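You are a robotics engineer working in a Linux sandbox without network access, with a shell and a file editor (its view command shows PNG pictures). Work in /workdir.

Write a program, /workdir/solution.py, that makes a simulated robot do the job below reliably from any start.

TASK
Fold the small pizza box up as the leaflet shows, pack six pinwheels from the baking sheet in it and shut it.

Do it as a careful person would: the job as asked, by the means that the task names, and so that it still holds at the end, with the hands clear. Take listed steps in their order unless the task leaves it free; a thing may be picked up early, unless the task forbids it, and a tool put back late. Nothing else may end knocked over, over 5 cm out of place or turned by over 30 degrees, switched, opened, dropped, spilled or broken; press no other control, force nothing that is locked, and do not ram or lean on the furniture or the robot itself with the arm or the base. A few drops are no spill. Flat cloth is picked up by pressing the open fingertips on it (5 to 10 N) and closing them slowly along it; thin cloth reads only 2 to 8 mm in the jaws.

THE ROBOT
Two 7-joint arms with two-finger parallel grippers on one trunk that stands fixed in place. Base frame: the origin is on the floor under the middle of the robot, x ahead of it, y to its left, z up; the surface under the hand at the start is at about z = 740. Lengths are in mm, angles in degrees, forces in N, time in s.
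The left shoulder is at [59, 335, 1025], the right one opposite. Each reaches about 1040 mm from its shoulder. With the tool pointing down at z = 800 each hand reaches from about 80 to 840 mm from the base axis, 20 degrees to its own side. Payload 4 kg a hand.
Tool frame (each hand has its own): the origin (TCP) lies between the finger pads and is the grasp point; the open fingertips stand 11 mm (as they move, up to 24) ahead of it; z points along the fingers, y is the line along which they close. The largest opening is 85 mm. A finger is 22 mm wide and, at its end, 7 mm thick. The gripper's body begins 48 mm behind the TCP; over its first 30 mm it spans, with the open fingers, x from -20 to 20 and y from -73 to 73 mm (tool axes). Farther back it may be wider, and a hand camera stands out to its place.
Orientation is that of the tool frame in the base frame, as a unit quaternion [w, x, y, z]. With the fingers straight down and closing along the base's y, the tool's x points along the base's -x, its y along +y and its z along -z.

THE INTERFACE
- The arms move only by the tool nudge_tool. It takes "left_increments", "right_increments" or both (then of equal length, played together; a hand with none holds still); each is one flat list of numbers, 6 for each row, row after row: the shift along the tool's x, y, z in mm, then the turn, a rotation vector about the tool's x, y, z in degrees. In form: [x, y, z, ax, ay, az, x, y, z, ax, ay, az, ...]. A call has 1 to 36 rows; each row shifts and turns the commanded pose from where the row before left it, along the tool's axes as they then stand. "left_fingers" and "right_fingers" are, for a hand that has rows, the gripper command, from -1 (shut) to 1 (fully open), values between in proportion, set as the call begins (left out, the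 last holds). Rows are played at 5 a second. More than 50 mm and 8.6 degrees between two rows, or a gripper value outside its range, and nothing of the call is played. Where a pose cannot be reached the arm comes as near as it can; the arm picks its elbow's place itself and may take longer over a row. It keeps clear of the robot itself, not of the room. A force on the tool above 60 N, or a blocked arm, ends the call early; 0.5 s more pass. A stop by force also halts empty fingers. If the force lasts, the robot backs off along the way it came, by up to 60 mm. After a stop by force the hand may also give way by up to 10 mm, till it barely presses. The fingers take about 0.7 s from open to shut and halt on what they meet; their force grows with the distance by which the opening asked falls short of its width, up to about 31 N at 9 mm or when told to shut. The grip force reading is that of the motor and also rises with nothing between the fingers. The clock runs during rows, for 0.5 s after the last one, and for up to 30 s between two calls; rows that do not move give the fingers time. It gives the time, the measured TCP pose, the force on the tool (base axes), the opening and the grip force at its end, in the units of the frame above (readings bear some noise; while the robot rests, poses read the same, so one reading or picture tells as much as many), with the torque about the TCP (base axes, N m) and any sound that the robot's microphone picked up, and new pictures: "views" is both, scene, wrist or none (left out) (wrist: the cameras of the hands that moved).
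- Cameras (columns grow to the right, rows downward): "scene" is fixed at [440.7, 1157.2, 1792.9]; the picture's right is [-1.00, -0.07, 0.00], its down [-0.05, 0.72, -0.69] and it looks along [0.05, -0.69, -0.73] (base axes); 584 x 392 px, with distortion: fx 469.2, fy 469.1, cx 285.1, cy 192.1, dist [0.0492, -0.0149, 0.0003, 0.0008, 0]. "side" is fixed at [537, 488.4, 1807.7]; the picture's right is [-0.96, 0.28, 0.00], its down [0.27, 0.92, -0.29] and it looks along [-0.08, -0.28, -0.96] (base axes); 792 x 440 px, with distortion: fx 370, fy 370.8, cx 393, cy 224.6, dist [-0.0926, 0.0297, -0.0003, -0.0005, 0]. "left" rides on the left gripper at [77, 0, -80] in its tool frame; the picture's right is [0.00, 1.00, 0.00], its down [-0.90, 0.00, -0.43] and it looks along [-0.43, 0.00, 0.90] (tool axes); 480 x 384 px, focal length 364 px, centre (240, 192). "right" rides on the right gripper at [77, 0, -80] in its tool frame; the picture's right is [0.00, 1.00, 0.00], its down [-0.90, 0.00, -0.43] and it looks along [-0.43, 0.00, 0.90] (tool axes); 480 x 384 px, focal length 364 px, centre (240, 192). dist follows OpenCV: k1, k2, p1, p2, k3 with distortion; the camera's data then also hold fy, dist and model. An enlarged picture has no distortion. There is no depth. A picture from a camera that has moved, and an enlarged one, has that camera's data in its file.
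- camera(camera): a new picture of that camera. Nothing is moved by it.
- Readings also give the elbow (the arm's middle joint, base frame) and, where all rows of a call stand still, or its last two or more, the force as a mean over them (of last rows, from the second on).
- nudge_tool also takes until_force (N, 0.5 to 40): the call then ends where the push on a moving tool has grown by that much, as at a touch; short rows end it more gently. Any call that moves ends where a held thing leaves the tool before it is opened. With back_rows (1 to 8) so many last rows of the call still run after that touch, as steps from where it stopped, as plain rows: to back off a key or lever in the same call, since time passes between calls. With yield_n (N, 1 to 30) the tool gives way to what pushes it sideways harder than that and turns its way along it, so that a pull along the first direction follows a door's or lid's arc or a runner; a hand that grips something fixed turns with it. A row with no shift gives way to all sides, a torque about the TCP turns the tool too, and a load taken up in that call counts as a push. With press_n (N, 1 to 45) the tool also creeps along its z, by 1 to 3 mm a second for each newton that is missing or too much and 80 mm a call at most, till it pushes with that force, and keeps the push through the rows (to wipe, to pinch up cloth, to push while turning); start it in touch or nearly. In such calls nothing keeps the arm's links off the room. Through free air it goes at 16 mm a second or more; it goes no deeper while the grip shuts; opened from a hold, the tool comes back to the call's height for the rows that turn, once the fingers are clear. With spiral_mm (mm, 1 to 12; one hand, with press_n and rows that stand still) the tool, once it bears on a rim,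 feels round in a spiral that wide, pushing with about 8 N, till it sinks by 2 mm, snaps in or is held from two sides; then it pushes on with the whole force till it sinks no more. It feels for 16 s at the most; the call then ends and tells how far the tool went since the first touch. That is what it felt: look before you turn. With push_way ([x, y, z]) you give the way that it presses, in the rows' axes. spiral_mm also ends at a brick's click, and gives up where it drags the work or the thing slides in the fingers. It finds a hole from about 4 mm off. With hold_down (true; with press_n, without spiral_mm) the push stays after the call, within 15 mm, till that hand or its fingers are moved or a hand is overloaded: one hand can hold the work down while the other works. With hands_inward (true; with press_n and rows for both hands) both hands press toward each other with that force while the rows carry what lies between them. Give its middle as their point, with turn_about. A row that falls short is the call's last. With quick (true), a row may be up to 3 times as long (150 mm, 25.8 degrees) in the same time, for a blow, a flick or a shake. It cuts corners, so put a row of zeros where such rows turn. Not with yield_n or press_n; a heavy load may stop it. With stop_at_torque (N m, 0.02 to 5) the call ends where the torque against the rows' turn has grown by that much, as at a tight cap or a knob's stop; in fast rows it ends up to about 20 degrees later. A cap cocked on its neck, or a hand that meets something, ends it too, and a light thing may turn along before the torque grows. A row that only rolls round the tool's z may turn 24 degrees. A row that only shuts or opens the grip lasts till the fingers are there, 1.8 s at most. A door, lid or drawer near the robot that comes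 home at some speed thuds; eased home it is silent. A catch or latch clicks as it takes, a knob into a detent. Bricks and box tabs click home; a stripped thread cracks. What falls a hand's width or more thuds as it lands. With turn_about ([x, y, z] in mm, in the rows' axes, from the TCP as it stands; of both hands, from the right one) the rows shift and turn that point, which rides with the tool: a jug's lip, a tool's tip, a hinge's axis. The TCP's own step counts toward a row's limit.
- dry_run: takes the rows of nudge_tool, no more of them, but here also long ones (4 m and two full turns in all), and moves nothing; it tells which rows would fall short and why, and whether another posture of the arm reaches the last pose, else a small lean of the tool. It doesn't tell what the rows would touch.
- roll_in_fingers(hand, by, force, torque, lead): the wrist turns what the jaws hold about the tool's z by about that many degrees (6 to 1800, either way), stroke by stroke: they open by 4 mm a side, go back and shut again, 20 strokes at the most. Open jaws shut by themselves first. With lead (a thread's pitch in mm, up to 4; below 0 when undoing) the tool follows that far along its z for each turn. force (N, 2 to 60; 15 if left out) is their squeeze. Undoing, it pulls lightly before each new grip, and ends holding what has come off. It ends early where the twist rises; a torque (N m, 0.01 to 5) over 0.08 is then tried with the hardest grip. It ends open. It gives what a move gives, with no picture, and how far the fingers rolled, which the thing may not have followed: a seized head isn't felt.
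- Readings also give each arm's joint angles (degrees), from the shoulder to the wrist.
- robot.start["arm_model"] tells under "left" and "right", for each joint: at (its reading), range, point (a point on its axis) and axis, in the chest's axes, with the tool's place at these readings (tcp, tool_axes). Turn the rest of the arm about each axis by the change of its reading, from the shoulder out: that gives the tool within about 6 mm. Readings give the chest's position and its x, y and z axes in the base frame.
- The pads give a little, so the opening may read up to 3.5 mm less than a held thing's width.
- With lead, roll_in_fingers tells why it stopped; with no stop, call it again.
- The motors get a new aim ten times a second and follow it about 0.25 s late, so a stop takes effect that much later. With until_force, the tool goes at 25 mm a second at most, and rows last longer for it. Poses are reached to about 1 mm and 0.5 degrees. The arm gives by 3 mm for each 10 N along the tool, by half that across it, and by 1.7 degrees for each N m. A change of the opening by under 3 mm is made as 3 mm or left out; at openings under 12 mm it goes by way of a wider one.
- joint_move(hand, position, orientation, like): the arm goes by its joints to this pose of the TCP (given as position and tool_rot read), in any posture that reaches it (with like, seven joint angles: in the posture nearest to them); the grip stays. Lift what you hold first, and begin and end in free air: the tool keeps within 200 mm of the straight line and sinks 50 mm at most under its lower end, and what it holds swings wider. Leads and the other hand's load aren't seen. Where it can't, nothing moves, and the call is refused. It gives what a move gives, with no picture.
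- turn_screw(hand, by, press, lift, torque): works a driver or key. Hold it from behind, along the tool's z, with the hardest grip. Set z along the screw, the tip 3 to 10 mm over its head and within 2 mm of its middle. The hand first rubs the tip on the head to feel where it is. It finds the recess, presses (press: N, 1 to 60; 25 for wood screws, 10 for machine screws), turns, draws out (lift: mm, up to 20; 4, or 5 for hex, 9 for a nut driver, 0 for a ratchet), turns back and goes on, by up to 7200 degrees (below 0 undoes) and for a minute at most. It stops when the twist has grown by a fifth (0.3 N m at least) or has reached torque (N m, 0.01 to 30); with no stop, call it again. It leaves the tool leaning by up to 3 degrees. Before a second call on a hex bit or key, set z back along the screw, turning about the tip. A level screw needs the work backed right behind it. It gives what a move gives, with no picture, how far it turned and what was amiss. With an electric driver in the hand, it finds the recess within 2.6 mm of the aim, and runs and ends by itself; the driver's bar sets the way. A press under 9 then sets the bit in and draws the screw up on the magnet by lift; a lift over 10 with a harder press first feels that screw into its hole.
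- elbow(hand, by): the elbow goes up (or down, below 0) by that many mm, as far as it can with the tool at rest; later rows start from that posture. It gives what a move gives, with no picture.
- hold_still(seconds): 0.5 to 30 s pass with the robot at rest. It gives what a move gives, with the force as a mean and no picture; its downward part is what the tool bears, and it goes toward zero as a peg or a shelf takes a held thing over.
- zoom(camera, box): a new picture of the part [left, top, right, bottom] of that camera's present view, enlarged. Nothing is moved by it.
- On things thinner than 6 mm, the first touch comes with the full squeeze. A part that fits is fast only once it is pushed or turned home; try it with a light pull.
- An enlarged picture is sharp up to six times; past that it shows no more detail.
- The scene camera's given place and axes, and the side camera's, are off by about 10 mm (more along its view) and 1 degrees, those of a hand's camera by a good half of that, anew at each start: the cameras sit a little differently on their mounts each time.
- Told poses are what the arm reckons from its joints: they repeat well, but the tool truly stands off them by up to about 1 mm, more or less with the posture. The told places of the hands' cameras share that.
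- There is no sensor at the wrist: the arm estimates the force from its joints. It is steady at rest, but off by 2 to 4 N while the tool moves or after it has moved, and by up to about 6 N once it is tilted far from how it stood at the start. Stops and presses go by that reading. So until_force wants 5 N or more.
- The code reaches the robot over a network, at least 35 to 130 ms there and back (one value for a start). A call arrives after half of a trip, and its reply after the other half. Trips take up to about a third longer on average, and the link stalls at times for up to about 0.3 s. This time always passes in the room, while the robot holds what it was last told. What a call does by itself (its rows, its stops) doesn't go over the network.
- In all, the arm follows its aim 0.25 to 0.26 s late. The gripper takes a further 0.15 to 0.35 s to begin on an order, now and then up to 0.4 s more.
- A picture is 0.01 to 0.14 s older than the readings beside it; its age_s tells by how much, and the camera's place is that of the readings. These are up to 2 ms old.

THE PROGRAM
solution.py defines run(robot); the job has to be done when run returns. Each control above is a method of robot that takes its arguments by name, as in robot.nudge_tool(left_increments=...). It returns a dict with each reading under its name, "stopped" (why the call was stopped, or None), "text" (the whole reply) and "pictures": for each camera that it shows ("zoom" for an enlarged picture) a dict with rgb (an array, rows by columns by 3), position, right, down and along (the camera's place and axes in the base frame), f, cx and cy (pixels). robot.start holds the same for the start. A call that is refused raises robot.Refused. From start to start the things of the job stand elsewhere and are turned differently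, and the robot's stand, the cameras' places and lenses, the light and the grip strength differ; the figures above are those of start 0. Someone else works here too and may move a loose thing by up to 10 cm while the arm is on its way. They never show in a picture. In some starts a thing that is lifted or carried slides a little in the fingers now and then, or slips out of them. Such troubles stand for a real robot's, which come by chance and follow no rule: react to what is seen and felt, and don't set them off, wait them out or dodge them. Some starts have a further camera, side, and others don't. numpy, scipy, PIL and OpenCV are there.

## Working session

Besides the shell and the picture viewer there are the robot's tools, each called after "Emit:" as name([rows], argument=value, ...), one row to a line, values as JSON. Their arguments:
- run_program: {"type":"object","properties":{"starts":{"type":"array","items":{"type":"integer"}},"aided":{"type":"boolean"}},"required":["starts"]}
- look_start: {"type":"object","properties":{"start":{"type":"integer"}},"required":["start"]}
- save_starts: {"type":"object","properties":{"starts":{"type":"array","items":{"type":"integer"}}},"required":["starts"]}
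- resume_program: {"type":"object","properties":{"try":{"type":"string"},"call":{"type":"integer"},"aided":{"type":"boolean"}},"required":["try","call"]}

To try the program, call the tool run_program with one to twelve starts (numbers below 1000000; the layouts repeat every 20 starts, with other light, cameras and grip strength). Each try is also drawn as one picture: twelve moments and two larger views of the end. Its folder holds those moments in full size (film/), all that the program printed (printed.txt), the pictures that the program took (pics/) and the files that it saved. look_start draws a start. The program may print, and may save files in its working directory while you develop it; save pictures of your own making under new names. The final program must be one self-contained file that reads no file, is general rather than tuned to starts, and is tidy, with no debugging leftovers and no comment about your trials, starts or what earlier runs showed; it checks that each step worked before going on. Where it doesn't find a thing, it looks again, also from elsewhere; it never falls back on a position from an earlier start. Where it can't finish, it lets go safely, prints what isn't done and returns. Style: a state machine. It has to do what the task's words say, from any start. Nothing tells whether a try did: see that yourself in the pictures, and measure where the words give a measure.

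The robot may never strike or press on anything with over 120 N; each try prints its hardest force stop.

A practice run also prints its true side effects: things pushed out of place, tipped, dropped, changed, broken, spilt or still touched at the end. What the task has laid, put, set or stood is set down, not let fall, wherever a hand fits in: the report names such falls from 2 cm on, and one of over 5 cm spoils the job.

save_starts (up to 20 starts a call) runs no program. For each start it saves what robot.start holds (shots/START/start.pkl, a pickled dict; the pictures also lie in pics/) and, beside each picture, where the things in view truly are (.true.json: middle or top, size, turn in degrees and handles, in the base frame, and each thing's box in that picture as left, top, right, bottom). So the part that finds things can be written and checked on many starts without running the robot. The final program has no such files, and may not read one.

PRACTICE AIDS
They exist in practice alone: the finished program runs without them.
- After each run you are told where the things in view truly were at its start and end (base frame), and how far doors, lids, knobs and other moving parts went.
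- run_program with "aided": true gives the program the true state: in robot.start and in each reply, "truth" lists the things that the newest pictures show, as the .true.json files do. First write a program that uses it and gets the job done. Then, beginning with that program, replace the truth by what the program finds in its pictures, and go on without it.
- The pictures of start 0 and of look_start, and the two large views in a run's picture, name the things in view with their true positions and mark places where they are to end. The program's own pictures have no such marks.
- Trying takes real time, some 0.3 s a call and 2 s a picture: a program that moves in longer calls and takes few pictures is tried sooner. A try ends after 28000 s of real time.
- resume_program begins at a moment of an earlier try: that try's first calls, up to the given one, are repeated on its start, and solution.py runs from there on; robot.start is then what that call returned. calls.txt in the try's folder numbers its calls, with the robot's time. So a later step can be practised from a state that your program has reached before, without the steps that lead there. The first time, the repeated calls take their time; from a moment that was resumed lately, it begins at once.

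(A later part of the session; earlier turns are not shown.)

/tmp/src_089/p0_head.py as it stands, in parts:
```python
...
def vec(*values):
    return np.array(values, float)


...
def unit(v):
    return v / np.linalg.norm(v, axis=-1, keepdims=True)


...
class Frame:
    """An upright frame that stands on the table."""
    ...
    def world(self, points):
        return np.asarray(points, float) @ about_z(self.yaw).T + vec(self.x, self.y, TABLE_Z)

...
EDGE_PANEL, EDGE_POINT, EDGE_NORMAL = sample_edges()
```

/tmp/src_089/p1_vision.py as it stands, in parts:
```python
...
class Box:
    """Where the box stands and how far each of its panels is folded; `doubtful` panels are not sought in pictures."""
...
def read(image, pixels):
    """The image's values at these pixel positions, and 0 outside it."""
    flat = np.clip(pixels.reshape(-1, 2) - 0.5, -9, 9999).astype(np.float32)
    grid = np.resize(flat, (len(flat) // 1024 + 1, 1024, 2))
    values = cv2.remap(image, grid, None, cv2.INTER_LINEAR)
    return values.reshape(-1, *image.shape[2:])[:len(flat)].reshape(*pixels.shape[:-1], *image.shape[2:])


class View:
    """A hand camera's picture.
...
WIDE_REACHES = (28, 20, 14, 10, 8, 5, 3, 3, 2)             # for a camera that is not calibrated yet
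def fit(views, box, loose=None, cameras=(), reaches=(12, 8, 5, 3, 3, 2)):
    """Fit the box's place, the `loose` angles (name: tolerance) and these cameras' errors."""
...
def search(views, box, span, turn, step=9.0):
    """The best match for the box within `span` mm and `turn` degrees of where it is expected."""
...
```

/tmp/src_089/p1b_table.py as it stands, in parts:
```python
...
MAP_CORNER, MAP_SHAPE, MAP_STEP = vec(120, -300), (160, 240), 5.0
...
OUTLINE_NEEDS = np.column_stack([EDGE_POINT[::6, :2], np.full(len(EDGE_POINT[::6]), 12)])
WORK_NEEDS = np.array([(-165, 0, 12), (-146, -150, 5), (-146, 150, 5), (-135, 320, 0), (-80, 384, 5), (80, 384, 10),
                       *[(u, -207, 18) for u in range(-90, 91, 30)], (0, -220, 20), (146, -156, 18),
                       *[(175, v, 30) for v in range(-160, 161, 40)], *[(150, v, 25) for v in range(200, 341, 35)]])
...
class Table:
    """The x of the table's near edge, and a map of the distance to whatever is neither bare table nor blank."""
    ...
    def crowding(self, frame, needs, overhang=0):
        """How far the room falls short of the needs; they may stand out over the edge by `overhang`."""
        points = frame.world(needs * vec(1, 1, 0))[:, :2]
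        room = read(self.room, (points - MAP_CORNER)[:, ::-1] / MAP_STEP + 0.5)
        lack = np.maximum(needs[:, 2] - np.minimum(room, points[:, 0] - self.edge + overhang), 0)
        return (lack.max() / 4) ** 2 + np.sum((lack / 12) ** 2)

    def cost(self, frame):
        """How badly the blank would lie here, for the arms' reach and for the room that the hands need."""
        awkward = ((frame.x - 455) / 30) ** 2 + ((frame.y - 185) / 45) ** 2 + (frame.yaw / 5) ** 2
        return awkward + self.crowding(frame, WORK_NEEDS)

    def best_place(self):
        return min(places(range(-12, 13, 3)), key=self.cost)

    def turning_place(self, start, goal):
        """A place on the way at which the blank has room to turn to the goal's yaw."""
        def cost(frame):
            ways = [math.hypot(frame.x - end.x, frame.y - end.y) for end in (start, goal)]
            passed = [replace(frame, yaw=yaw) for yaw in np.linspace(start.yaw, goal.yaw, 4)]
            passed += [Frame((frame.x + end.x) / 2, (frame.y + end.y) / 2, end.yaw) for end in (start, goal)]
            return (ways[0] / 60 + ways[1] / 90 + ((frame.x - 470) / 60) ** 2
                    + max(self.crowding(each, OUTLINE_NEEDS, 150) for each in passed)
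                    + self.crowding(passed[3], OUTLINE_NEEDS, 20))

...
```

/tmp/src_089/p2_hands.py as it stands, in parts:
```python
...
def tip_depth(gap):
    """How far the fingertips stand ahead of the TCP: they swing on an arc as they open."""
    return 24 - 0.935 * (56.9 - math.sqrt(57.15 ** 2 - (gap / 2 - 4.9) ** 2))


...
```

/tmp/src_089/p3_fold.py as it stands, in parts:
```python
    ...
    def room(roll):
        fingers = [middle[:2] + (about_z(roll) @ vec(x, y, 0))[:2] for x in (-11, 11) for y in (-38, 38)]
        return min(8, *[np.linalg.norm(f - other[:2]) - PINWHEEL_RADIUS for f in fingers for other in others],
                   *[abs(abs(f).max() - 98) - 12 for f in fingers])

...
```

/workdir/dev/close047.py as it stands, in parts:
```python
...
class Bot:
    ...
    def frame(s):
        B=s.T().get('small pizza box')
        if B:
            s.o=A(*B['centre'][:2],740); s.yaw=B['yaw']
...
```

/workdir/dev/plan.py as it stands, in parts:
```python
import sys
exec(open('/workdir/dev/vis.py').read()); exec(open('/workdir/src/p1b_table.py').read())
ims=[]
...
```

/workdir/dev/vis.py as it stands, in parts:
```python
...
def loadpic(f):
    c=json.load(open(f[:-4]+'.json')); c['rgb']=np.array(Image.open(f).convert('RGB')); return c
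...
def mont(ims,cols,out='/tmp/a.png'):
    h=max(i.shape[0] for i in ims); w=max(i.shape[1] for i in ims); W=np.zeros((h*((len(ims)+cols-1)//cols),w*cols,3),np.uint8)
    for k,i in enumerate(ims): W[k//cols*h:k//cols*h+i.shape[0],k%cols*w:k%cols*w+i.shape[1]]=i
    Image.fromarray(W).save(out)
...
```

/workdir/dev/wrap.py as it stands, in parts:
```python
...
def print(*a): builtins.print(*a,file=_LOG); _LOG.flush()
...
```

```bash
cd /workdir; cat src/p1b_table.py; cat src/p3_fold.py
```

```text
# ---------------------------------------------------------------- seeing the table

MAP_CORNER, MAP_SHAPE, MAP_STEP = vec(120, -300), (160, 240), 5.0

# Room that the blank and the hands need: rows of (u, v, clearance).
OUTLINE_NEEDS = np.column_stack([EDGE_POINT[::6, :2], np.full(len(EDGE_POINT[::6]), 12)])
WORK_NEEDS = np.array([(-165, 0, 12), (-146, -150, 5), (-146, 150, 5), (-135, 320, 0), (-80, 384, 5), (80, 384, 10),
                       *[(u, -207, 18) for u in range(-90, 91, 30)], (0, -220, 20), (146, -156, 18),
                       *[(175, v, 30) for v in range(-160, 161, 40)], *[(150, v, 25) for v in range(200, 341, 35)]])


def places(yaws):
    return (Frame(x, y, yaw) for x in range(380, 601, 5) for y in range(80, 331, 10) for yaw in yaws)


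class Table:
    """The x of the table's near edge, and a map of the distance to whatever is neither bare table nor blank."""

    def __init__(self, views, box):
        cells = MAP_CORNER + MAP_STEP * np.indices(MAP_SHAPE).reshape(2, -1).T
        points = np.column_stack([cells, np.full(len(cells), TABLE_Z)])
        bare = np.zeros(len(cells), bool)
        for view in views:
            pixels = view.project(points)
            red, green, blue = read(view.rgb, pixels).T
            bare |= view.shows(pixels) & (green > 1.07 * red) & (green > blue) & (green > 20)
        bare = cv2.morphologyEx(bare.reshape(MAP_SHAPE).astype(np.uint8), cv2.MORPH_OPEN, np.ones((3, 3)))
        flat = box.frame.local(points)[:, :2]
        blank = np.any([inside(flat, panel.outline) for panel in BLANK.values()], axis=0).reshape(MAP_SHAPE)
        free = bare | cv2.dilate(blank.astype(np.uint8), np.ones((3, 3)))
        first_row = np.argmax(bare.sum(axis=1) >= 8)
        free[:first_row + 3] = 1
        free = cv2.morphologyEx(free, cv2.MORPH_CLOSE, np.ones((3, 3)))
        self.edge = MAP_CORNER[0] + MAP_STEP * (first_row - 1)
        self.room = MAP_STEP * (cv2.distanceTransform(free, cv2.DIST_L2, 3)
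                                - cv2.distanceTransform(1 - free, cv2.DIST_L2, 3))

    def crowding(self, frame, needs, overhang=0):
        """How far the room falls short of the needs; they may stand out over the edge by `overhang`."""
        points = frame.world(needs * vec(1, 1, 0))[:, :2]
        room = read(self.room, (points - MAP_CORNER)[:, ::-1] / MAP_STEP + 0.5)
        lack = np.maximum(needs[:, 2] - np.minimum(room, points[:, 0] - self.edge + overhang), 0)
        return (lack.max() / 4) ** 2 + np.sum((lack / 12) ** 2)

    def cost(self, frame):
        """How badly the blank would lie here, for the arms' reach and for the room that the hands need."""
        awkward = ((frame.x - 455) / 30) ** 2 + ((frame.y - 185) / 45) ** 2 + (frame.yaw / 5) ** 2
        return awkward + self.crowding(frame, WORK_NEEDS)

    def best_place(self):
        return min(places(range(-12, 13, 3)), key=self.cost)

    def turning_place(self, start, goal):
        """A place on the way at which the blank has room to turn to the goal's yaw."""
        def cost(frame):
            ways = [math.hypot(frame.x - end.x, frame.y - end.y) for end in (start, goal)]
            passed = [replace(frame, yaw=yaw) for yaw in np.linspace(start.yaw, goal.yaw, 4)]
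            passed += [Frame((frame.x + end.x) / 2, (frame.y + end.y) / 2, end.yaw) for end in (start, goal)]
            return (ways[0] / 60 + ways[1] / 90 + ((frame.x - 470) / 60) ** 2
                    + max(self.crowding(each, OUTLINE_NEEDS, 150) for each in passed)
                    + self.crowding(passed[3], OUTLINE_NEEDS, 20))

        return min([start, *places([start.yaw])], key=cost)


# ---------------------------------------------------------------- placing the blank

def slide_blank(hands, shift):
    """Draw the blank along under the left fingertips, which lag a little."""
    spot = vec(0, 70, 3, 0, 0, 180)
    hands.move(LEFT, shifted(spot, dz=60), gap=0)
    hands.move(LEFT, shifted(spot, dz=10), step=25)
    spot[2] = hands.touch(LEFT, 2 * HALF_CARD)
    hands.holding.add(LEFT)
    hands.move(LEFT, shifted(spot, *(1.1 * shift + 4 * unit(shift))), step=5, contact=True, press_n=12)
    hands.lift(LEFT, 130)


def turn_blank(hands, angle):
    """Push the end of the flap sideways: the blank swings about a point near the middle of its floor."""
    su, pivot = (NEAR if angle < 0 else FAR), vec(0, -20, 0)
    lean = 22 if su == NEAR else 0

    def at(a, off, z):
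        point = pivot + about_z(a) @ (vec(su * (88 + off), 367, z) - pivot)
        return vec(*point, lean * cos(a), lean * sin(a), 270 + a)

    on_card = su * min(abs(angle), 20) + 2 * su
    hands.move(LEFT, at(on_card, 0, 110), gap=0)
    hands.move(LEFT, at(on_card, 0, 14), step=25)
    z = hands.touch(LEFT, 2 * HALF_CARD) - 2 * HALF_CARD
    hands.move(LEFT, at(on_card, 0, 20), at(0, 12, 20), at(0, 12, z), step=20)
    hands.move(LEFT, *[at(a, 0, z) for a in np.linspace(0, angle, 8)], step=8, contact=True)
    hands.move(LEFT, at(angle, 8, z + 6), at(angle, 8, 130), step=30)


# ---------------------------------------------------------------- folding strokes

def scoop(hands, hand, edge, outward, roll, push, rise, gap=60, clear=8):
    """Lift a flat edge off the table: press a pad against it and draw it up by friction.

    The other hand must hold the blank down.
    """
    edge, outward = vec(*edge), vec(*outward)
    point = pad_edge(gap, roll, outward)

    def at(distance, z):
        return vec(*(edge + distance * outward), z, *(5 * outward), roll)

    def resistance():
        return hands.force(hand)[:2] @ outward

    def beyond():
        return (hands.measured(hand, point)[:2] - edge) @ outward

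    hands.move(hand, at(clear, 110), point=point, gap=gap)
    hands.move(hand, at(clear, 7), point=point, step=20)
    table = hands.touch(hand, 0, point)
    hands.move(hand, at(2, table - 1.5), point=point, step=2, contact=True)
    for force in (9, push):
        hands.stay(hand, 6, press_n=force, push_way=hands.way(hand, (*(-0.97 * outward), -0.25)))
    caught = beyond() > -12
    if caught:
        hands.move(hand, shifted(hands.pose(hand, point), dz=rise + 3), point=point, step=1.2, contact=True,
                   press_n=push, push_way=hands.way(hand, (*-outward, 0)))
    back = max(8 - beyond(), 0) * outward + 0.35 * resistance() * outward
    hands.move(hand, shifted(hands.pose(hand, point), *back, 0 if caught else 10), point=point, step=8, contact=True)
    hands.sync(hand)


def overfold(hands, hand, hinge, outward, length, roll, angle, lean, dwell, first=12):
    """Slip a fingertip under a raised edge and fold its panel to `angle`, so that the crease takes a set."""
    hinge, outward, lean, gap = vec(*hinge), vec(*outward), vec(*lean), 60
    point = pad_edge(gap, roll, outward)

    def at(distance, z, leaning=0.0):
        return vec(*(hinge + distance * outward), z, *(5 * outward + leaning * lean), roll)

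    def bearing(a):
        leaning = np.clip((a - 70) / 50, 0, 1)
        if a < 80:
            return at(length * cos(a) + HALF_CARD * sin(a) - 5 * (80 - a) / 70,
                      max(2, HALF_CARD + length * sin(a) - 12), leaning)
        return at((length - 12) * cos(a) + HALF_CARD * sin(a),
                  (length - 12) * sin(a) + HALF_CARD * (1 - cos(a)), leaning)

    if hands.pose(hand)[2] > 100:
        hands.move(hand, at(length + 8, 110), point=point, gap=gap)
    hands.move(hand, at(length + 8, 15), point=point, step=20, gap=gap)
    hands.move(hand, at(length + 8, 2), *map(bearing, [*range(first, angle, 7), angle]),
               point=point, step=8, contact=True)
    hands.wait(dwell)
    hands.move(hand, *map(bearing, range(angle - 12, int(0.55 * angle) - 12, -12)), point=point, step=12)
    clear = shifted(hands.pose(hand, point), *(4 * outward))
    hands.move(hand, clear, shifted(clear, dz=70), point=point)


def fold_ear(hands, hand, su, sv, attitude, side_angle, angle, dwell):
    """Circle the hinge of a standing side's ear with the shut fingers."""
    hinge = vec(su * (SIDE_HINGE + 28 * cos(side_angle) / sin(side_angle)), sv * EAR_HINGE)

    def at(a, off=0, z=16):
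        along, outward = vec(-su * sin(a), sv * cos(a)), vec(su * cos(a), sv * sin(a))
        wide, thick = abs(outward @ about_z(attitude[2])[:2, :2])
        half = max(11 * wide + 6.5 * thick, 6.5 * wide + 13 * thick)
        return vec(*(hinge + 40 * along + (HALF_CARD + half + off) * outward), z, *attitude)

    hands.move(hand, at(0, 8, 110), gap=0)
    hands.move(hand, at(0, 8), step=25)
    hands.move(hand, *map(at, [*range(0, angle, 10), angle]), step=9)
    hands.wait(dwell)
    hands.move(hand, *map(at, range(angle - 15, 70, -15)), at(75, 3), at(75, 3, 100), step=16)


def straighten_side(hands, su):
    """Push a side past upright again: folding its ear draws it outward."""
    def at(distance, z):
        return vec(su * (SIDE_HINGE + distance), -70, z, 0, -5, -90)

    hands.move(RIGHT, at(28, 100), at(28, 38), at(12, 38), step=10)
    hands.wait(1)
    hands.move(RIGHT, at(28, 38), at(28, 100), step=15)


def front_finger(gap):
    return pad_edge(gap, 0, vec(0, -1))


def at_front(v, z, lean):
    return vec(0, v, z, 0, lean, 0)


def raise_front_wall(hands, wall):
    """Slip one finger under the front wall, now at this angle, and stand it up.

    The hand leans far back, which keeps the inner wall's edge off its palm; the other finger ends over that edge.
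    """
    point, lean, first = front_finger(76), 50, round(0.8 * wall)

    def under(a):
        corner = vec(0, FRONT_HINGE, HALF_CARD) + 50 * heading(180 - a) + HALF_CARD * heading(270 - a)
        _, v, z = corner - 11 * heading(180 - max(a, 90 - lean))
        return at_front(v, max(7, z), -lean)

    before = shifted(under(first), dv=-18)
    hands.move(RIGHT, shifted(before, dv=-16, dz=107), point=point, gap=76)
    hands.move(RIGHT, shifted(before, dv=-3, dz=17), point=point, step=15)
    hands.move(RIGHT, before, *map(under, range(first, 90, 6)), at_front(-103, 37, -lean), point=point, step=8)


def roll_inner_wall(hands):
    """With one finger before the front wall, lay the other's tip on the inner wall and roll it in over the ears."""
    hands.move(RIGHT, at_front(-104, 39, -66), point=front_finger(76), turn=4)
    for gap in (66, 56, 46, 36):
        hands.move(RIGHT, *[at_front(-104.5, 39, -66)] * 3, point=front_finger(gap), gap=gap)
    swing = (-105, 35, -46), (-105.5, 30, -38), (-106, 24, -31), (-104.5, 21, -18), (-104, 22, 0)
    hands.move(RIGHT, *[at_front(*pose) for pose in swing], point=front_finger(36), step=3, turn=3)
    hands.grip(RIGHT, 27, 3)


def pinch_inner_wall(hands):
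    """The tabs catch on the floor: pinch both walls and rock the hand, so that the pad lifts them over."""
    def at(z, lean):
        return at_front(-103.5 - 0.016 * (52 - z) * max(lean, 0), z, lean)

    gap = 27
    for z in (16, 13, 11):
        hands.move(RIGHT, at(z, 0), at(z, 12), point=front_finger(gap), step=4, turn=2, contact=True)
        hands.grip(RIGHT, 0)
        for lean in (12, 8, 4, 0, -4):
            hands.move(RIGHT, at(z, lean), point=front_finger(hands.gap(RIGHT)), turn=1.5, contact=True)
            if lean < 12 and hands.gap(RIGHT) < 11:
                hands.release(RIGHT, 22)
                return
        gap = min(29, hands.gap(RIGHT) + 7)
        hands.release(RIGHT, gap)
    raise Trouble("the inner wall did not go down")


def at_double_wall(z):
    return vec(0, DOUBLE_WALL, z, 0, 0, 0)


def align_tabs(hands):
    """Pinch the foot of the double wall, which brings the tabs over their slots.  Tells whether it is double."""
    hands.move(RIGHT, at_double_wall(min(75, hands.pose(RIGHT)[2])), gap=22)
    hands.move(RIGHT, at_double_wall(8), step=8)
    hands.grip(RIGHT, 0, 5)
    double = 7.5 < hands.gap(RIGHT) < 12
    hands.release(RIGHT, 22)
    hands.move(RIGHT, at_double_wall(75), step=15)
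    return double


def press_tabs(hands, force):
    """Press on the top of the double wall, so that the tabs go into their slots, and harder once they have clicked."""
    hands.release(RIGHT, 0)
    hands.move(RIGHT, shifted(at_double_wall(59), dv=1), step=8)
    hands.holding.add(RIGHT)
    hands.stay(RIGHT, 12, press_n=force)
    if hands.clicks >= 2:
        hands.stay(RIGHT, 12, press_n=34)
    hands.lift(RIGHT, 75)


PINCH_Z = 23.0


def pinch_front(hands, hand, roll):
    """Take the locked front wall between the pads."""
    pose = vec(0, DOUBLE_WALL, PINCH_Z, 0, 0, roll)
    hands.move(hand, shifted(pose, dz=75), gap=36)
    hands.move(hand, pose, step=15)
    hands.grip(hand, 0, 5)
    if not 6 < hands.gap(hand) < 13:
        raise Trouble("the front wall is not between the fingers")


def tip_tray(hands, slide):
    """Holding the front wall, stand the tray on its back edge: this folds the back wall, with the lid lying flat."""
    most = 88

    def at(tilt, moved):
        hinge = vec(0, BACK_HINGE - moved, HALF_CARD - 0.08 * min(tilt, 10))
        point = hinge - (BACK_HINGE - DOUBLE_WALL) * heading(-tilt) + (PINCH_Z - HALF_CARD) * heading(90 - tilt)
        return vec(*point, 0, tilt, 180)

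    hands.move(LEFT, *[at(tilt, slide * tilt / most) for tilt in range(2, most + 1, 2)], step=10)
    hands.wait(4)
    hands.move(LEFT, *[at(tilt, slide) for tilt in range(most - 4, -1, -4)], step=16)


def twist_in_fork(hands, at, first, last, dwell):
    """Turn the nearly shut fingers, a panel between them, along at(angle, share of the way), and let it spring back."""
    hands.grip(LEFT, 6, 5)
    hands.move(LEFT, *[at(a, (a - first) / (last - first)) for a in range(last, first + 6, -6)][::-1], turn=6)
    hands.wait(dwell)
    rest = int(0.55 * last)
    hands.move(LEFT, *[at(a, (a - rest) / (last - rest)) for a in range(last - 8, rest, -8)])
    hands.release(LEFT, 22)
    return rest


def fold_wing(hands, su, slope, angle):
    """Fold a wing, now at `angle`, of the open lid, which rests at this slope."""
    roll, first = 180 if su == FAR else 0, max(0, round(angle))

    def at(a, lifted, along=150, out=22):
        hinge, length, face = lid_axes(slope + 11 * min(1, 3 * lifted))
        wing, tilt = su * cos(a) * U + sin(a) * face, 0.375 * a
        point = hinge + su * WING_HINGE * U + along * length + out * wing
        return pose_along(point, -cos(tilt) * length - sin(tilt) * wing, wing, roll - su * a)

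    start = at(first, 0, 250, 27)
    hands.move(LEFT, vec(*start[:2], 300, 0, 30, start[5]), start, gap=70)
    hands.move(LEFT, at(first, 0, 155), step=20)
    end = at(twist_in_fork(hands, at, first, 126, 5), 0, 210, 67)
    hands.move(LEFT, end, vec(*end[:2], 300, 0, 30, end[5]))


def fold_flap(hands, slope, angle):
    """Fold the flap, now at `angle`, of the open lid, which rests at this slope."""
    first = max(0, round(angle))

    def at(a, lowered, out=11):
        hinge, length, face = lid_axes(slope - 5 * min(1, 1.3 * lowered))
        flap = cos(a) * length + sin(a) * face
        return pose_along(hinge + LID_LENGTH * length + out * flap, -flap, U, 180)

    start = at(max(first, 10), 0, 80)
    hands.move(LEFT, vec(*start[:2], 300, 0, 30, 180), start, gap=70)
    hands.move(LEFT, at(max(first, 10), 0, 16), step=20)
    hands.move(LEFT, at(twist_in_fork(hands, at, first, 120, 5), 0, 110))


# ---------------------------------------------------------------- packing

SPOTS = [(u, v) for v in (38, -30) for u in (55, 0, -55)]
GRASP_Z, HOVER_Z, OVER_WALL_Z = 32.0, 85.0, 92.0          # heights of the TCP


def free_roll(middle, others):
    """The roll at which the fingers fit best between other pinwheels and the box's walls."""
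    def room(roll):
        fingers = [middle[:2] + (about_z(roll) @ vec(x, y, 0))[:2] for x in (-11, 11) for y in (-38, 38)]
        return min(8, *[np.linalg.norm(f - other[:2]) - PINWHEEL_RADIUS for f in fingers for other in others],
                   *[abs(abs(f).max() - 98) - 12 for f in fingers])

    return max((0, -30, -60, -90, -120, -150), key=room)


def apart(a, b):
    return math.hypot(a[0] - b[0], a[1] - b[1])


def grip_gently(hands):
    """Close on soft food, a hair more each time, till the fingers just bear on it; tells whether they do."""
    gap, touched = 44.3, False
    while gap > 38:
        hands.grip(RIGHT, gap, 3)
        readings = [hands.squeeze(RIGHT)]
        while len(readings) < 3 and max(readings) > 0.3:
            hands.stay(RIGHT, 1)
            readings.append(hands.squeeze(RIGHT))
        if np.mean(readings) >= 0.8:
            return True
        touched = touched or np.mean(readings) > 0.3
        hands.grip(RIGHT, gap + 5, 1)
        gap -= 0.15 if touched else 0.35
    return False


def shows_held(view, hands):
    """Whether a pinwheel fills the space between the fingers in the right camera's picture."""
    position, rotation = hands.tool(RIGHT)
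    middle = position + patch(vec(0, 0, GRASP_Z - PINWHEEL_Z), 8, 2.0) @ rotation.T
    return dough_at(view, middle).mean() > 0.75


# ---------------------------------------------------------------- shutting

def astride_corner(su, raised, lean, along, out=0.0, behind=0.0, gap=60):
    """One finger behind the lid, which is raised by this angle, and the other outside its wing."""
    hinge, length, face = lid_axes(min(raised, 90), max(raised - 90, 0))
    attitude = vec(*lean, 235 if su == FAR else -55)
    rotation = orientation(attitude)
    sy = np.sign(su * rotation[0, 1])
    inner, outer = ([rotation @ vec(x, side * gap / 2, tip_depth(gap)) for x in (-11, 11)] for side in (-sy, sy))
    inner, outer = max(inner, key=lambda p: p @ face), min(outer, key=lambda p: su * p[0])
    point = hinge + along * length - (HALF_CARD + behind) * face - inner
    depth = (point + outer - hinge) @ face + behind
    point[0] = su * (WING_HINGE + HALF_CARD - depth * sin(7) + out) - outer[0]
    return vec(*point, *attitude)


def astride_flap(lid, flap, out=0.0, above=0.0, gap=36):
    """One finger on the lid and the other in front of its flap."""
    hinge, length, face = lid_axes(90, lid)
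    attitude = vec(0, -15, 0)
    inner, outer = (orientation(attitude) @ vec(0, side * gap / 2, tip_depth(gap)) for side in (1, -1))
    front = sin(flap) * length - cos(flap) * face
    v, z = np.linalg.solve([face[1:], front[1:]], [(hinge - inner) @ face - HALF_CARD - above,
                                                   (hinge + LID_LENGTH * length - outer) @ front + HALF_CARD + out])
    return vec(0, v, z, *attitude)


def on_lid(lid, u, along, attitude):
    """The shut fingers resting on the lid."""
    hinge, length, face = lid_axes(90, lid)
    rotation = orientation(attitude)
    corner = max(rotation @ vec(x, y, 0) @ face for x in (-11, 11) for y in (-6.5, 6.5))
    return vec(*(hinge + u * U + along * length - (HALF_CARD + corner) * face - rotation @ TIP), *attitude)


def raise_lid(hands, raised):
    """Reach behind the open lid, which rests at this angle, with the left hand and stand it up."""
    def at(a, *place):
        return astride_corner(FAR, a, (8 * min(a - 30, 70) / 70, np.clip(81.6 - 0.72 * a, 8, 55)), *place)

    start = at(raised, 250, 30, 32)
    hands.move(LEFT, vec(100, 330, 300, 0, 20, 200), vec(*start[:2], max(260, start[2]), *start[3:]), start,
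               point=TCP, gap=60)
    hands.move(LEFT, at(raised, 158, 30, 32), point=TCP, step=20)
    hands.move(LEFT, *[at(a, 158, 22) for a in [*np.arange(raised + 1, 94, 4), 94]], point=TCP, step=15)


def guide_wings(hands):
    """With a hand on each corner of the standing lid, press the wings in and lead them inside the sides."""
    def both(raised, out=0.0):
        k = np.clip((raised - 102) / 40, 0, 1)
        return (astride_corner(FAR, raised, (8, 8 - 8 * k), 158 - 30 * k, out),
                astride_corner(NEAR, raised, (-8, -14 - 10 * k), 158 - 30 * k, out))

    hands.move(RIGHT, vec(-150, 60, 330, -8, -14, -55), astride_corner(NEAR, 94, (-8, -14), 250, 27, 12),
               point=TCP, gap=60)
    hands.move(RIGHT, astride_corner(NEAR, 94, (-8, -14), 158, 27, 12), point=TCP, step=20)
    hands.move_both(both(94, 22), both(94), step=5)
    hands.move_both(*map(both, [*range(96, 150, 3), 150]), both(150, 12))


def keep_lid_down(hands, lid):
    """Lay a left fingertip on the half-shut lid, now at this angle, so that it cannot spring open."""
    def at(a):
        return on_lid(a, 40, 75, (8, 12, 270))

    hands.move(LEFT, shifted(at(lid), 0, 15, 50), shifted(at(lid), 0, 5, 10), point=TCP, gap=0)
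    hands.move(LEFT, at(lid), at(66), point=TCP, step=3)


def take_flap(hands):
    """Set the right hand astride the lid's front edge, and the left behind the box so that it cannot slide."""
    start = astride_flap(62, 104, 12, 8)
    hands.move(RIGHT, shifted(start, 0, -10, 30), start, point=TCP, step=15, gap=36)
    hands.move(RIGHT, astride_flap(66, 104, 10), astride_flap(70, 104, 8), point=TCP, step=5)
    hands.move(LEFT, shifted(hands.pose(LEFT), 0, 20, 40), vec(0, 130, 100, 0, 0, 270))
    hands.move(LEFT, vec(0, 130, 30, 0, 0, 270), vec(0, 115, 30, 0, 0, 270),
               point=vec(0, 0, tip_depth(70)), step=20, gap=70)


def tuck_flap(hands):
    """Bend the flap in and lower the lid, so that the flap goes down behind the front wall."""
    hands.move(RIGHT, astride_flap(70, 106, -6), point=TCP, step=3)
    for lid in (74, 78, 80, 82):
        hands.move(RIGHT, astride_flap(lid, 139 - lid / 2, -6), point=TCP, step=3)
        if hands.force(RIGHT)[2] > 14:
            raise Trouble("the flap stands on the front wall")
    hands.move(RIGHT, astride_flap(83, 95, 2), point=TCP, step=3)
    hands.move(RIGHT, astride_flap(83, 95, 2, 25), point=TCP, step=6)


def press_lid(hands):
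    hands.move(RIGHT, vec(0, -60, 110, 0, 0, 0), gap=0)
    for lid in (80, 86, 88, 90, 91, 92):
        hands.move(RIGHT, on_lid(lid, 0, 165, (0, 0, 0)), point=TCP, step=4)
        if hands.force(RIGHT)[2] > 12:
            break
    hands.wait(8)
    hands.lift(RIGHT, 130)
```

```bash
cd /workdir; cat > /tmp/m.py <<'E'
exec(open('/workdir/dev/vis.py').read())
D='/workdir/runs/089_start37282/pics/%03d_left.png'
ims=[]
for n in (6,10,14,17,21,25,28,40,53,64,76,87,98,109,127,131,134,145,155,175):
    im=np.array(Image.open(D%n).convert('RGB')); im=cv2.resize(im,(320,256)); cv2.putText(im,str(n),(5,20),0,0.7,(255,0,0),2); ims.append(im)
mont(ims,5)
E
python3 /tmp/m.py; cat src/p2_hands.py
```

```text
# ---------------------------------------------------------------- moving the hands

TCP, TIP = vec(0, 0, 0), vec(0, 0, 24)      # points of the tool: its origin, and the tip of the shut fingers
WIDE = 85.0
DOWN = np.diag([-1.0, 1.0, -1.0])
SHOULDER = {LEFT: vec(59, 335, 1025), RIGHT: vec(59, -335, 1025)}
WRIST, ARM_LENGTH = vec(0, 0, -310), 722.0  # the wrist as a point of the tool, and its reach from the shoulder
UPPER_ARM = 421.0
HOME = {LEFT: ([480, 170, 1080], [3, 26, -32, 76, 14, 82, 145]),          # the TCP's place and the joint angles
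        RIGHT: ([480, -330, 1060], [-38, 35, -72, 84, 35, 83, 145])}


def orientation(attitude):
    return turned((-attitude[1], attitude[0], 0)) @ about_z(attitude[2]) @ DOWN


def attitude_of(rotation, near_roll):
    back = -rotation[:, 2]
    level = math.hypot(back[0], back[1])
    lean = back[:2] * math.degrees(math.atan2(level, back[2])) / max(level, 1e-9)
    rolled = turned((lean[1], -lean[0], 0)) @ rotation @ DOWN
    return vec(*lean, near_roll + wrapped(math.degrees(math.atan2(rolled[1, 0], rolled[0, 0])) - near_roll))


def pose_along(point, forward, camera_side, near_roll):
    """The pose whose fingers point `forward`, with the camera toward `camera_side`."""
    z = unit(forward)
    x = unit(camera_side - z * (camera_side @ z))
    return vec(*point, *attitude_of(np.column_stack([x, np.cross(z, x), z]), near_roll))


def within_reach(hand, place, attitude, point):
    """The attitude, leant as far as is needed to bring the tool's point to this place with an easy posture.

    High over the table the wrist also keeps out from the shoulder, or the elbow would tip over it.
    """
    for _ in range(30):
        way = SHOULDER[hand] - place - orientation(attitude) @ (WRIST - point)
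        if np.linalg.norm(way) > ARM_LENGTH:
            attitude = attitude + vec(*unit(way[:2]), 0)
        elif place[2] > TABLE_Z + 240 and np.linalg.norm(way + UPPER_ARM * UP) < 375:
            attitude = attitude - vec(*unit(way[:2]), 0)
        else:
            break
    return attitude


def shifted(pose, du=0.0, dv=0.0, dz=0.0):
    return vec(*pose) + vec(du, dv, dz, 0, 0, 0)


def tip_depth(gap):
    """How far the fingertips stand ahead of the TCP: they swing on an arc as they open."""
    return 24 - 0.935 * (56.9 - math.sqrt(57.15 ** 2 - (gap / 2 - 4.9) ** 2))


def pad_edge(gap, roll, toward):
    """The inner edge of the fingertip that stands on this side, as a point of the tool."""
    return vec(0, gap / 2 * np.sign((about_z(roll) @ V)[:2] @ toward), tip_depth(gap))


class Hands:
    """Moves both arms by poses given in `frame`, and keeps track of where they were sent."""

    def __init__(self, robot):
        self.robot, self.reply, self.frame = robot, robot.start, Frame()
        self.aim, self.holding, self.clicks, self.moved_last = {}, set(), 0, RIGHT
        for hand in (LEFT, RIGHT):
            self.sync(hand, 0.0)

    def call(self, control, **arguments):
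        try:
            reply = getattr(self.robot, control)(**arguments)
        except self.robot.Refused as refusal:
            raise Trouble(f"the robot refused a call ({refusal})") from None
        self.clicks += str(reply.get("heard")).count("click")
        self.reply = {**self.reply, **reply}
        return reply

    # readings

    def tool(self, hand):
        w, x, y, z = self.reply[hand + "_tool_rot"]
        return vec(*self.reply[hand + "_position"]), Rotation.from_quat([x, y, z, w]).as_matrix()

    def measured(self, hand, point=TIP):
        position, rotation = self.tool(hand)
        return self.frame.local(position + rotation @ point)

    def force(self, hand):
        return vec(*self.reply[hand + "_force"]) @ about_z(self.frame.yaw)

    def gap(self, hand):
        return self.reply[hand + "_finger_gap"]

    def squeeze(self, hand):
        return self.reply[hand + "_finger_force"]

    def pose(self, hand, point=TIP):
        """The pose to which the hand was last sent."""
        position, attitude = self.aim[hand]
        return vec(*self.frame.local(position + orientation(attitude) @ point),
                   *(vec(*attitude[:2], 0) @ about_z(self.frame.yaw))[:2], attitude[2] - self.frame.yaw)

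    def sync(self, hand, near_roll=None):
        """Take the measured pose as the commanded one, as after a stop or a press."""
        position, rotation = self.tool(hand)
        self.aim[hand] = position, attitude_of(rotation, self.aim[hand][1][2] if near_roll is None else near_roll)

    def balls(self):
        """Balls that cover both arms."""
        balls = []
        for hand in (LEFT, RIGHT):
            position, rotation = self.tool(hand)
            half, depth = self.gap(hand) / 2, tip_depth(self.gap(hand))
            parts = [((0, 0, -z), 48) for z in range(75, 311, 30)]
            for s in (-1, 1):
                parts += [((0, s * (half + 4), depth - 6), 14), ((0, s * (half + 7), depth - 22), 16),
                          ((0, s * (half + 14), depth - 42), 22), ((0, s * (30 + half / 3), -50), 28)]
            balls += [(position + rotation @ vec(*at), radius) for at, radius in parts]
            balls.append((position + rotation @ vec(77, 0, -100), 32))
            wrist, elbow = position + rotation @ WRIST, vec(*self.reply[hand + "_elbow"])
            for a, b in ((wrist, elbow), (elbow, SHOULDER[hand])):
                balls += [(a + (b - a) * k / 8, 68) for k in range(9)]
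        return balls

    # moves

    def rows(self, hand, start, poses, point, step, turn):
        """Aims, each within a row of the last, that carry the tool's point straight through the poses."""
        at, attitude = start[0] + orientation(start[1]) @ point, start[1]
        aims = []
        for pose in poses:
            goal = self.frame.world(pose[:3])
            final = about_z(self.frame.yaw) @ vec(*pose[3:5], 0) + vec(0, 0, pose[5] + self.frame.yaw)
            final = within_reach(hand, goal, final, point)
            swing = 1.03 * np.linalg.norm(final - attitude)
            way = np.linalg.norm(goal - at) + math.radians(swing) * np.linalg.norm(point) / 2
            count = max(1, math.ceil(max(way / step, swing / turn)))
            for k in range(1, count + 1):
                between = attitude + (final - attitude) * k / count
                aims.append((at + (goal - at) * k / count - orientation(between) @ point, between))
            at, attitude = goal, final
        return aims

    def play(self, paths, gaps=None, contact=False, **options):
        """Play the aims of one or both hands.  Without `contact` they must be reached."""
        paths = {hand: list(path) for hand, path in paths.items()}
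        options.update({hand + "_fingers": gap / 42.5 - 1 for hand, gap in (gaps or {}).items()})
        while any(paths.values()):
            count = min(36, max(map(len, paths.values())))
            for hand, path in paths.items():
                options[hand + "_increments"] = self.increments(hand, path, count)
                self.moved_last = hand
            reply = self.call("nudge_tool", **options)
            stopped = reply["stopped"] or ("out of reach" in reply["text"] and "a pose was out of reach")
            if stopped:
                paths = self.after_stop(paths, stopped, options)
            else:
                paths = {hand: path[count:] for hand, path in paths.items()}
        for hand in paths:
            if not contact and np.linalg.norm(self.aim[hand][0] - self.tool(hand)[0]) > 15:
                self.sync(hand)
                raise Trouble(f"the {hand} hand did not get where it was sent")

    def increments(self, hand, path, count):
        numbers = []
        for k in range(count):
            position, rotation = self.aim[hand][0], orientation(self.aim[hand][1])
            self.aim[hand] = path[min(k, len(path) - 1)] if path else self.aim[hand]
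            numbers += list((self.aim[hand][0] - position) @ rotation)
            numbers += list(Rotation.from_matrix(rotation.T @ orientation(self.aim[hand][1])).as_rotvec(degrees=True))
        return [float(number) for number in numbers]

    def after_stop(self, paths, why, options):
        """What is left to play after a call was stopped."""
        for hand in paths:
            self.sync(hand)
        if "held thing left" in why:
            row = int(re.search(r"row (\d+)", why).group(1))
            left = {}
            for hand, path in paths.items():
                rest = path[min(row, len(path) - 1):] or [self.aim[hand]]
                left[hand] = [tuple(a + (b - a) * k / 3 for a, b in zip(self.aim[hand], rest[0]))
                              for k in (1, 2)] + rest
            return left
        if "until_force" not in options or "passed its limit" in why or "out of reach" in why:
            raise Trouble(why)
        return {hand: [] for hand in paths}

    def go_home(self, hand):
        """Take up the posture whose range of wrist roll the strokes count on."""
        position, joints = HOME[hand]
        self.call("joint_move", hand=hand, position=position, orientation=[0, 0, 1, 0], like=joints)
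        self.sync(hand, 0.0)

    def move(self, hand, *poses, point=TIP, step=40, turn=8, gap=None, **options):
        self.play({hand: self.rows(hand, self.aim[hand], poses, point, step, turn)},
                  None if gap is None else {hand: gap}, **options)

    def move_both(self, *pairs, step=10, turn=5):
        """Move the TCPs of both hands in step through (left, right) poses."""
        paths, ends = {LEFT: [], RIGHT: []}, dict(self.aim)
        for pair in pairs:
            parts = {hand: self.rows(hand, ends[hand], [pose], TCP, step, turn) for hand, pose in zip(paths, pair)}
            count = max(map(len, parts.values()))
            for hand, part in parts.items():
                paths[hand] += [tuple(a + (b - a) * k / count for a, b in zip(ends[hand], part[-1]))
                                for k in range(1, count + 1)]
                ends[hand] = part[-1]
        self.play(paths)

    def stay(self, hand, rows, **options):
        self.play({hand: [self.aim[hand]] * rows}, contact=True, **options)

    def grip(self, hand, gap, rows=4):
        self.stay(hand, rows, gaps={hand: gap})

    def release(self, hand, gap):
        self.grip(hand, gap)
        self.sync(hand)

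    def wait(self, seconds):
        self.call("hold_still", seconds=seconds)

    def way(self, hand, direction):
        """A direction of the frame in the tool's axes."""
        return [float(x) for x in about_z(self.frame.yaw) @ vec(*direction) @ orientation(self.aim[hand][1])]

    def touch(self, hand, height, point=TIP):
        """Go down till the point touches what is expected at this height; gives the height at which it does.

        The force reading can jump as the arm starts, so a stop well above that height does not count.
        """
        position, attitude = self.aim[hand]
        for _ in range(4):
            pose = self.pose(hand, point)
            self.move(hand, shifted(pose, dz=height - 10 - pose[2]), point=point, step=1.5, until_force=6)
            if not self.reply["stopped"]:
                break
            self.aim[hand] = vec(*position[:2], self.aim[hand][0][2]), attitude
            if self.pose(hand, point)[2] < height + 3.5:
                return self.pose(hand, point)[2]
        raise Trouble(f"the {hand} hand did not feel the table where it should be")

    def hold_down(self, hand, pose, force):
        """Press the shut fingers on the card at this pose and leave them there."""
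        self.move(hand, shifted(pose, dz=130), gap=0)
        self.move(hand, shifted(pose, dz=8), step=20)
        self.touch(hand, pose[2])
        self.holding.add(hand)
        self.stay(hand, 10, press_n=force, hold_down=True, push_way=self.way(hand, -UP))

    def lift(self, hand, height):
        """Rise straight up, out of any press, till the fingertips are at least this high."""
        if hand in self.holding:
            self.holding.discard(hand)
            self.move(hand, shifted(self.pose(hand), dz=60), step=15, contact=True)
            self.sync(hand)
        pose = self.pose(hand)
        if pose[2] < height:
            self.move(hand, shifted(pose, dz=height - pose[2]), step=30)
```

View /tmp/a.png

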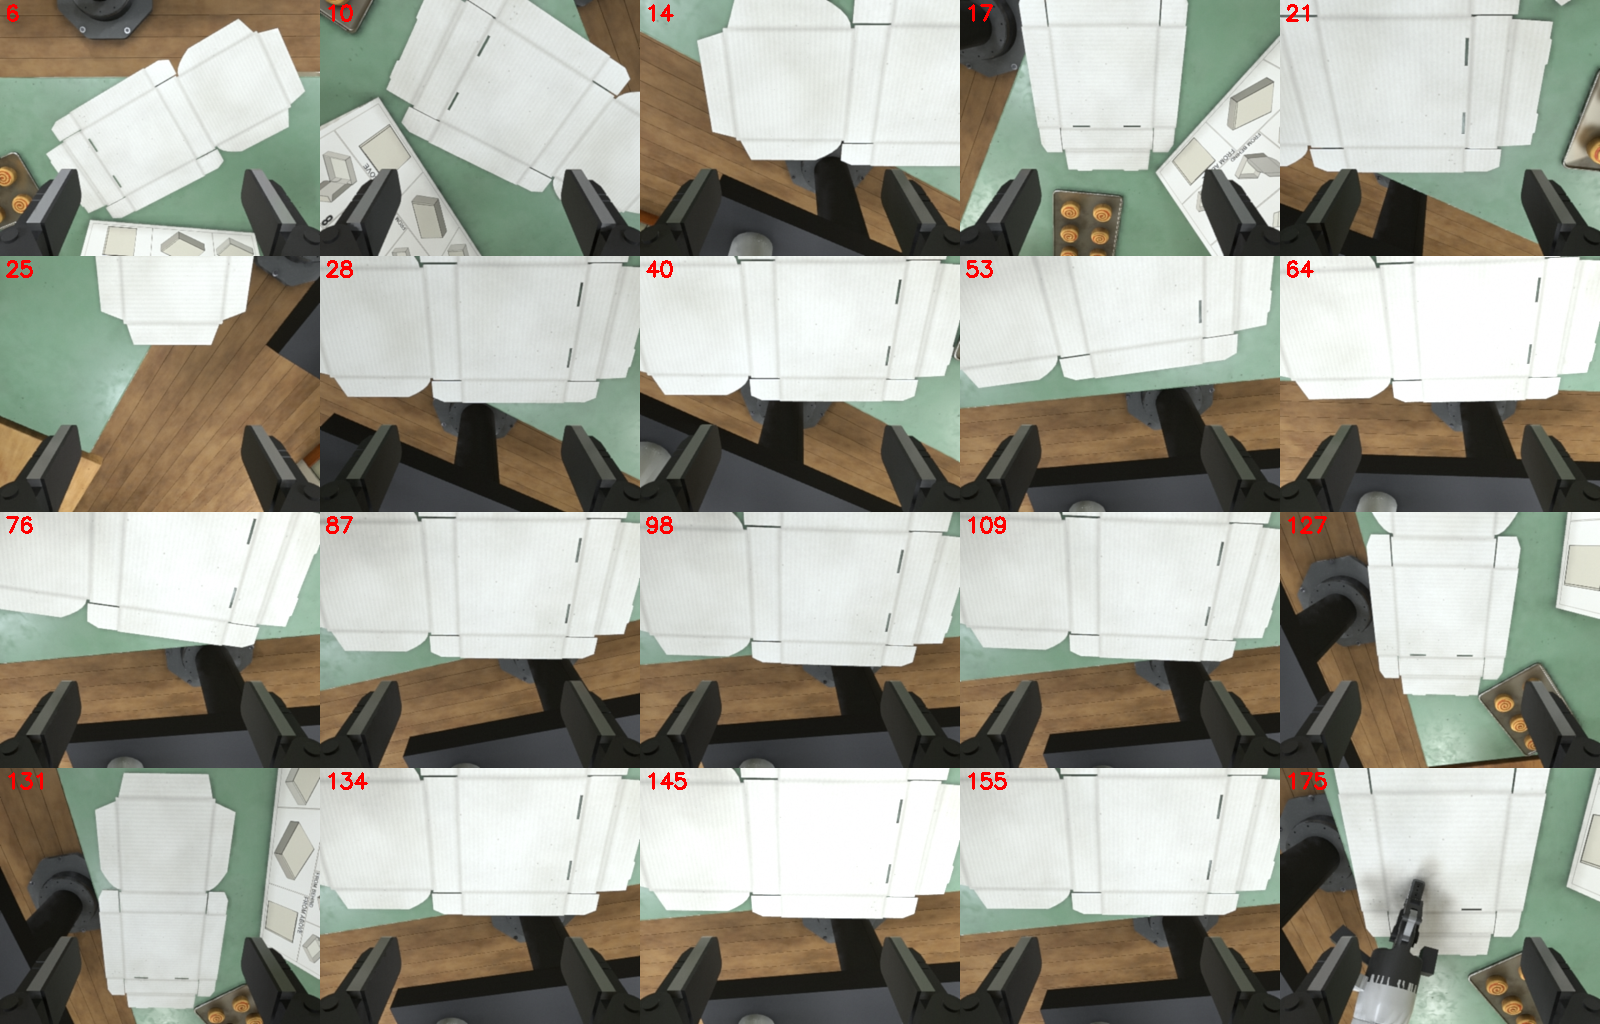

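```bash
cd /workdir; cat > /tmp/tb.py <<'E'
import sys,os
exec(open('/workdir/dev/vis.py').read())
for _p in ('p1b_table','p1c_food','p2_hands','p3_fold','p4_job'): exec(open(f'/workdir/src/{_p}.py').read())
def balls(s,gap=85):
    al,dn,ri=[np.array(s[k],float) for k in('along','down','right')]
    x=unit(-0.43*al-0.9*dn); z=unit(0.9*al-0.43*dn); rot=np.column_stack([x,ri,z]); pos=np.array(s['position'])-rot@vec(77,0,-80)
    half,depth=gap/2,tip_depth(gap); parts=[((0,0,-z),48) for z in range(75,311,30)]
    for s in(-1,1): parts+=[((0,s*(half+4),depth-6),14),((0,s*(half+7),depth-22),16),((0,s*(half+14),depth-42),22),((0,s*(30+half/3),-50),28)]
    return [(pos+rot@vec(*a),r) for a,r in parts]
def setup(d):
    fs=sorted(f for f in glob.glob(d+'/pics/*_left.png') if not f.endswith('000_left.png'))
    err=np.zeros(7)
    def V_(f,tint=None):
        s=loadpic(f); return View(s,err,balls(s),tint)
    view=V_(fs[0]); guess=search([view],Box(Frame(430,200)),220,60); rough=fit([view],guess,cameras=[err],reaches=WIDE_REACHES); seen=fit([view],rough.box,reaches=(2,))
    cal=[V_(f) for f in fs[1:5]]; err[:]=0
    seen=fit(cal,seen.box,cameras=[err],reaches=WIDE_REACHES)
    tint=np.median([v.tint for v in cal],axis=0)
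    views=[view,*cal,V_(fs[5],tint)]
    return fs,V_,tint,views,seen.box
def show(T,frames,sc=4):
    im=np.zeros(T.room.shape+(3,),np.uint8); im[T.room>0]=(90,160,110); im[T.room<=0]=(60,60,60)
    im=cv2.resize(im,None,fx=sc,fy=sc,interpolation=cv2.INTER_NEAREST)
    r=int((T.edge-MAP_CORNER[0])/MAP_STEP*sc); cv2.line(im,(0,r),(im.shape[1],r),(255,255,0),1)
    for f,c in frames:
        for p in f.world(EDGE_POINT*vec(1,1,0))[:,:2]:
            q=(p-MAP_CORNER)/MAP_STEP*sc+sc/2; cv2.circle(im,(int(q[1]),int(q[0])),1,c,-1)
    return im
if __name__=='__main__':
    ims=[]
    for d in sys.argv[1:]:
        fs,V_,tint,views,box=setup('/workdir/runs/'+d); T=Table(views,box); g=T.best_place(); tp=T.turning_place(box.frame,g)
        print(d,'start',np.round([box.frame.x,box.frame.y,box.frame.yaw],1),'edge',T.edge,'goal',g,'cost',round(T.cost(g),1),'crowd',round(T.crowding(g,WORK_NEEDS),1),'outline',round(T.crowding(g,OUTLINE_NEEDS),1),'turn',tp)
        ims.append(show(T,[(box.frame,(255,255,255)),(g,(255,0,0)),(tp,(0,0,255))],3))
    mont(ims,2)
E
python3 /tmp/tb.py 089_start37282 088_start5042 086_start122 084_start102
```

```text
089_start37282 start [547.5 217.8  29.8] edge 385.0 goal Frame(x=540, y=160, yaw=-6) cost 98.5 crowd 88.8 outline 268.4 turn Frame(x=505, y=140, yaw=np.float64(29.801665940348478))
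088_start5042 start [544.9 216.   29.7] edge 385.0 goal Frame(x=535, y=150, yaw=6) cost 76.1 crowd 66.9 outline 65.1 turn Frame(x=540, y=170, yaw=np.float64(29.694681799865048))
086_start122 start [545.6 217.   29.8] edge 385.0 goal Frame(x=540, y=160, yaw=6) cost 46.6 crowd 36.9 outline 39.0 turn Frame(x=540, y=190, yaw=np.float64(29.779902346911044))
084_start102 start [545.6 216.9  29.7] edge 385.0 goal Frame(x=530, y=140, yaw=6) cost 108.1 crowd 99.4 outline 101.5 turn Frame(x=540, y=160, yaw=np.float64(29.65558340005492))
```

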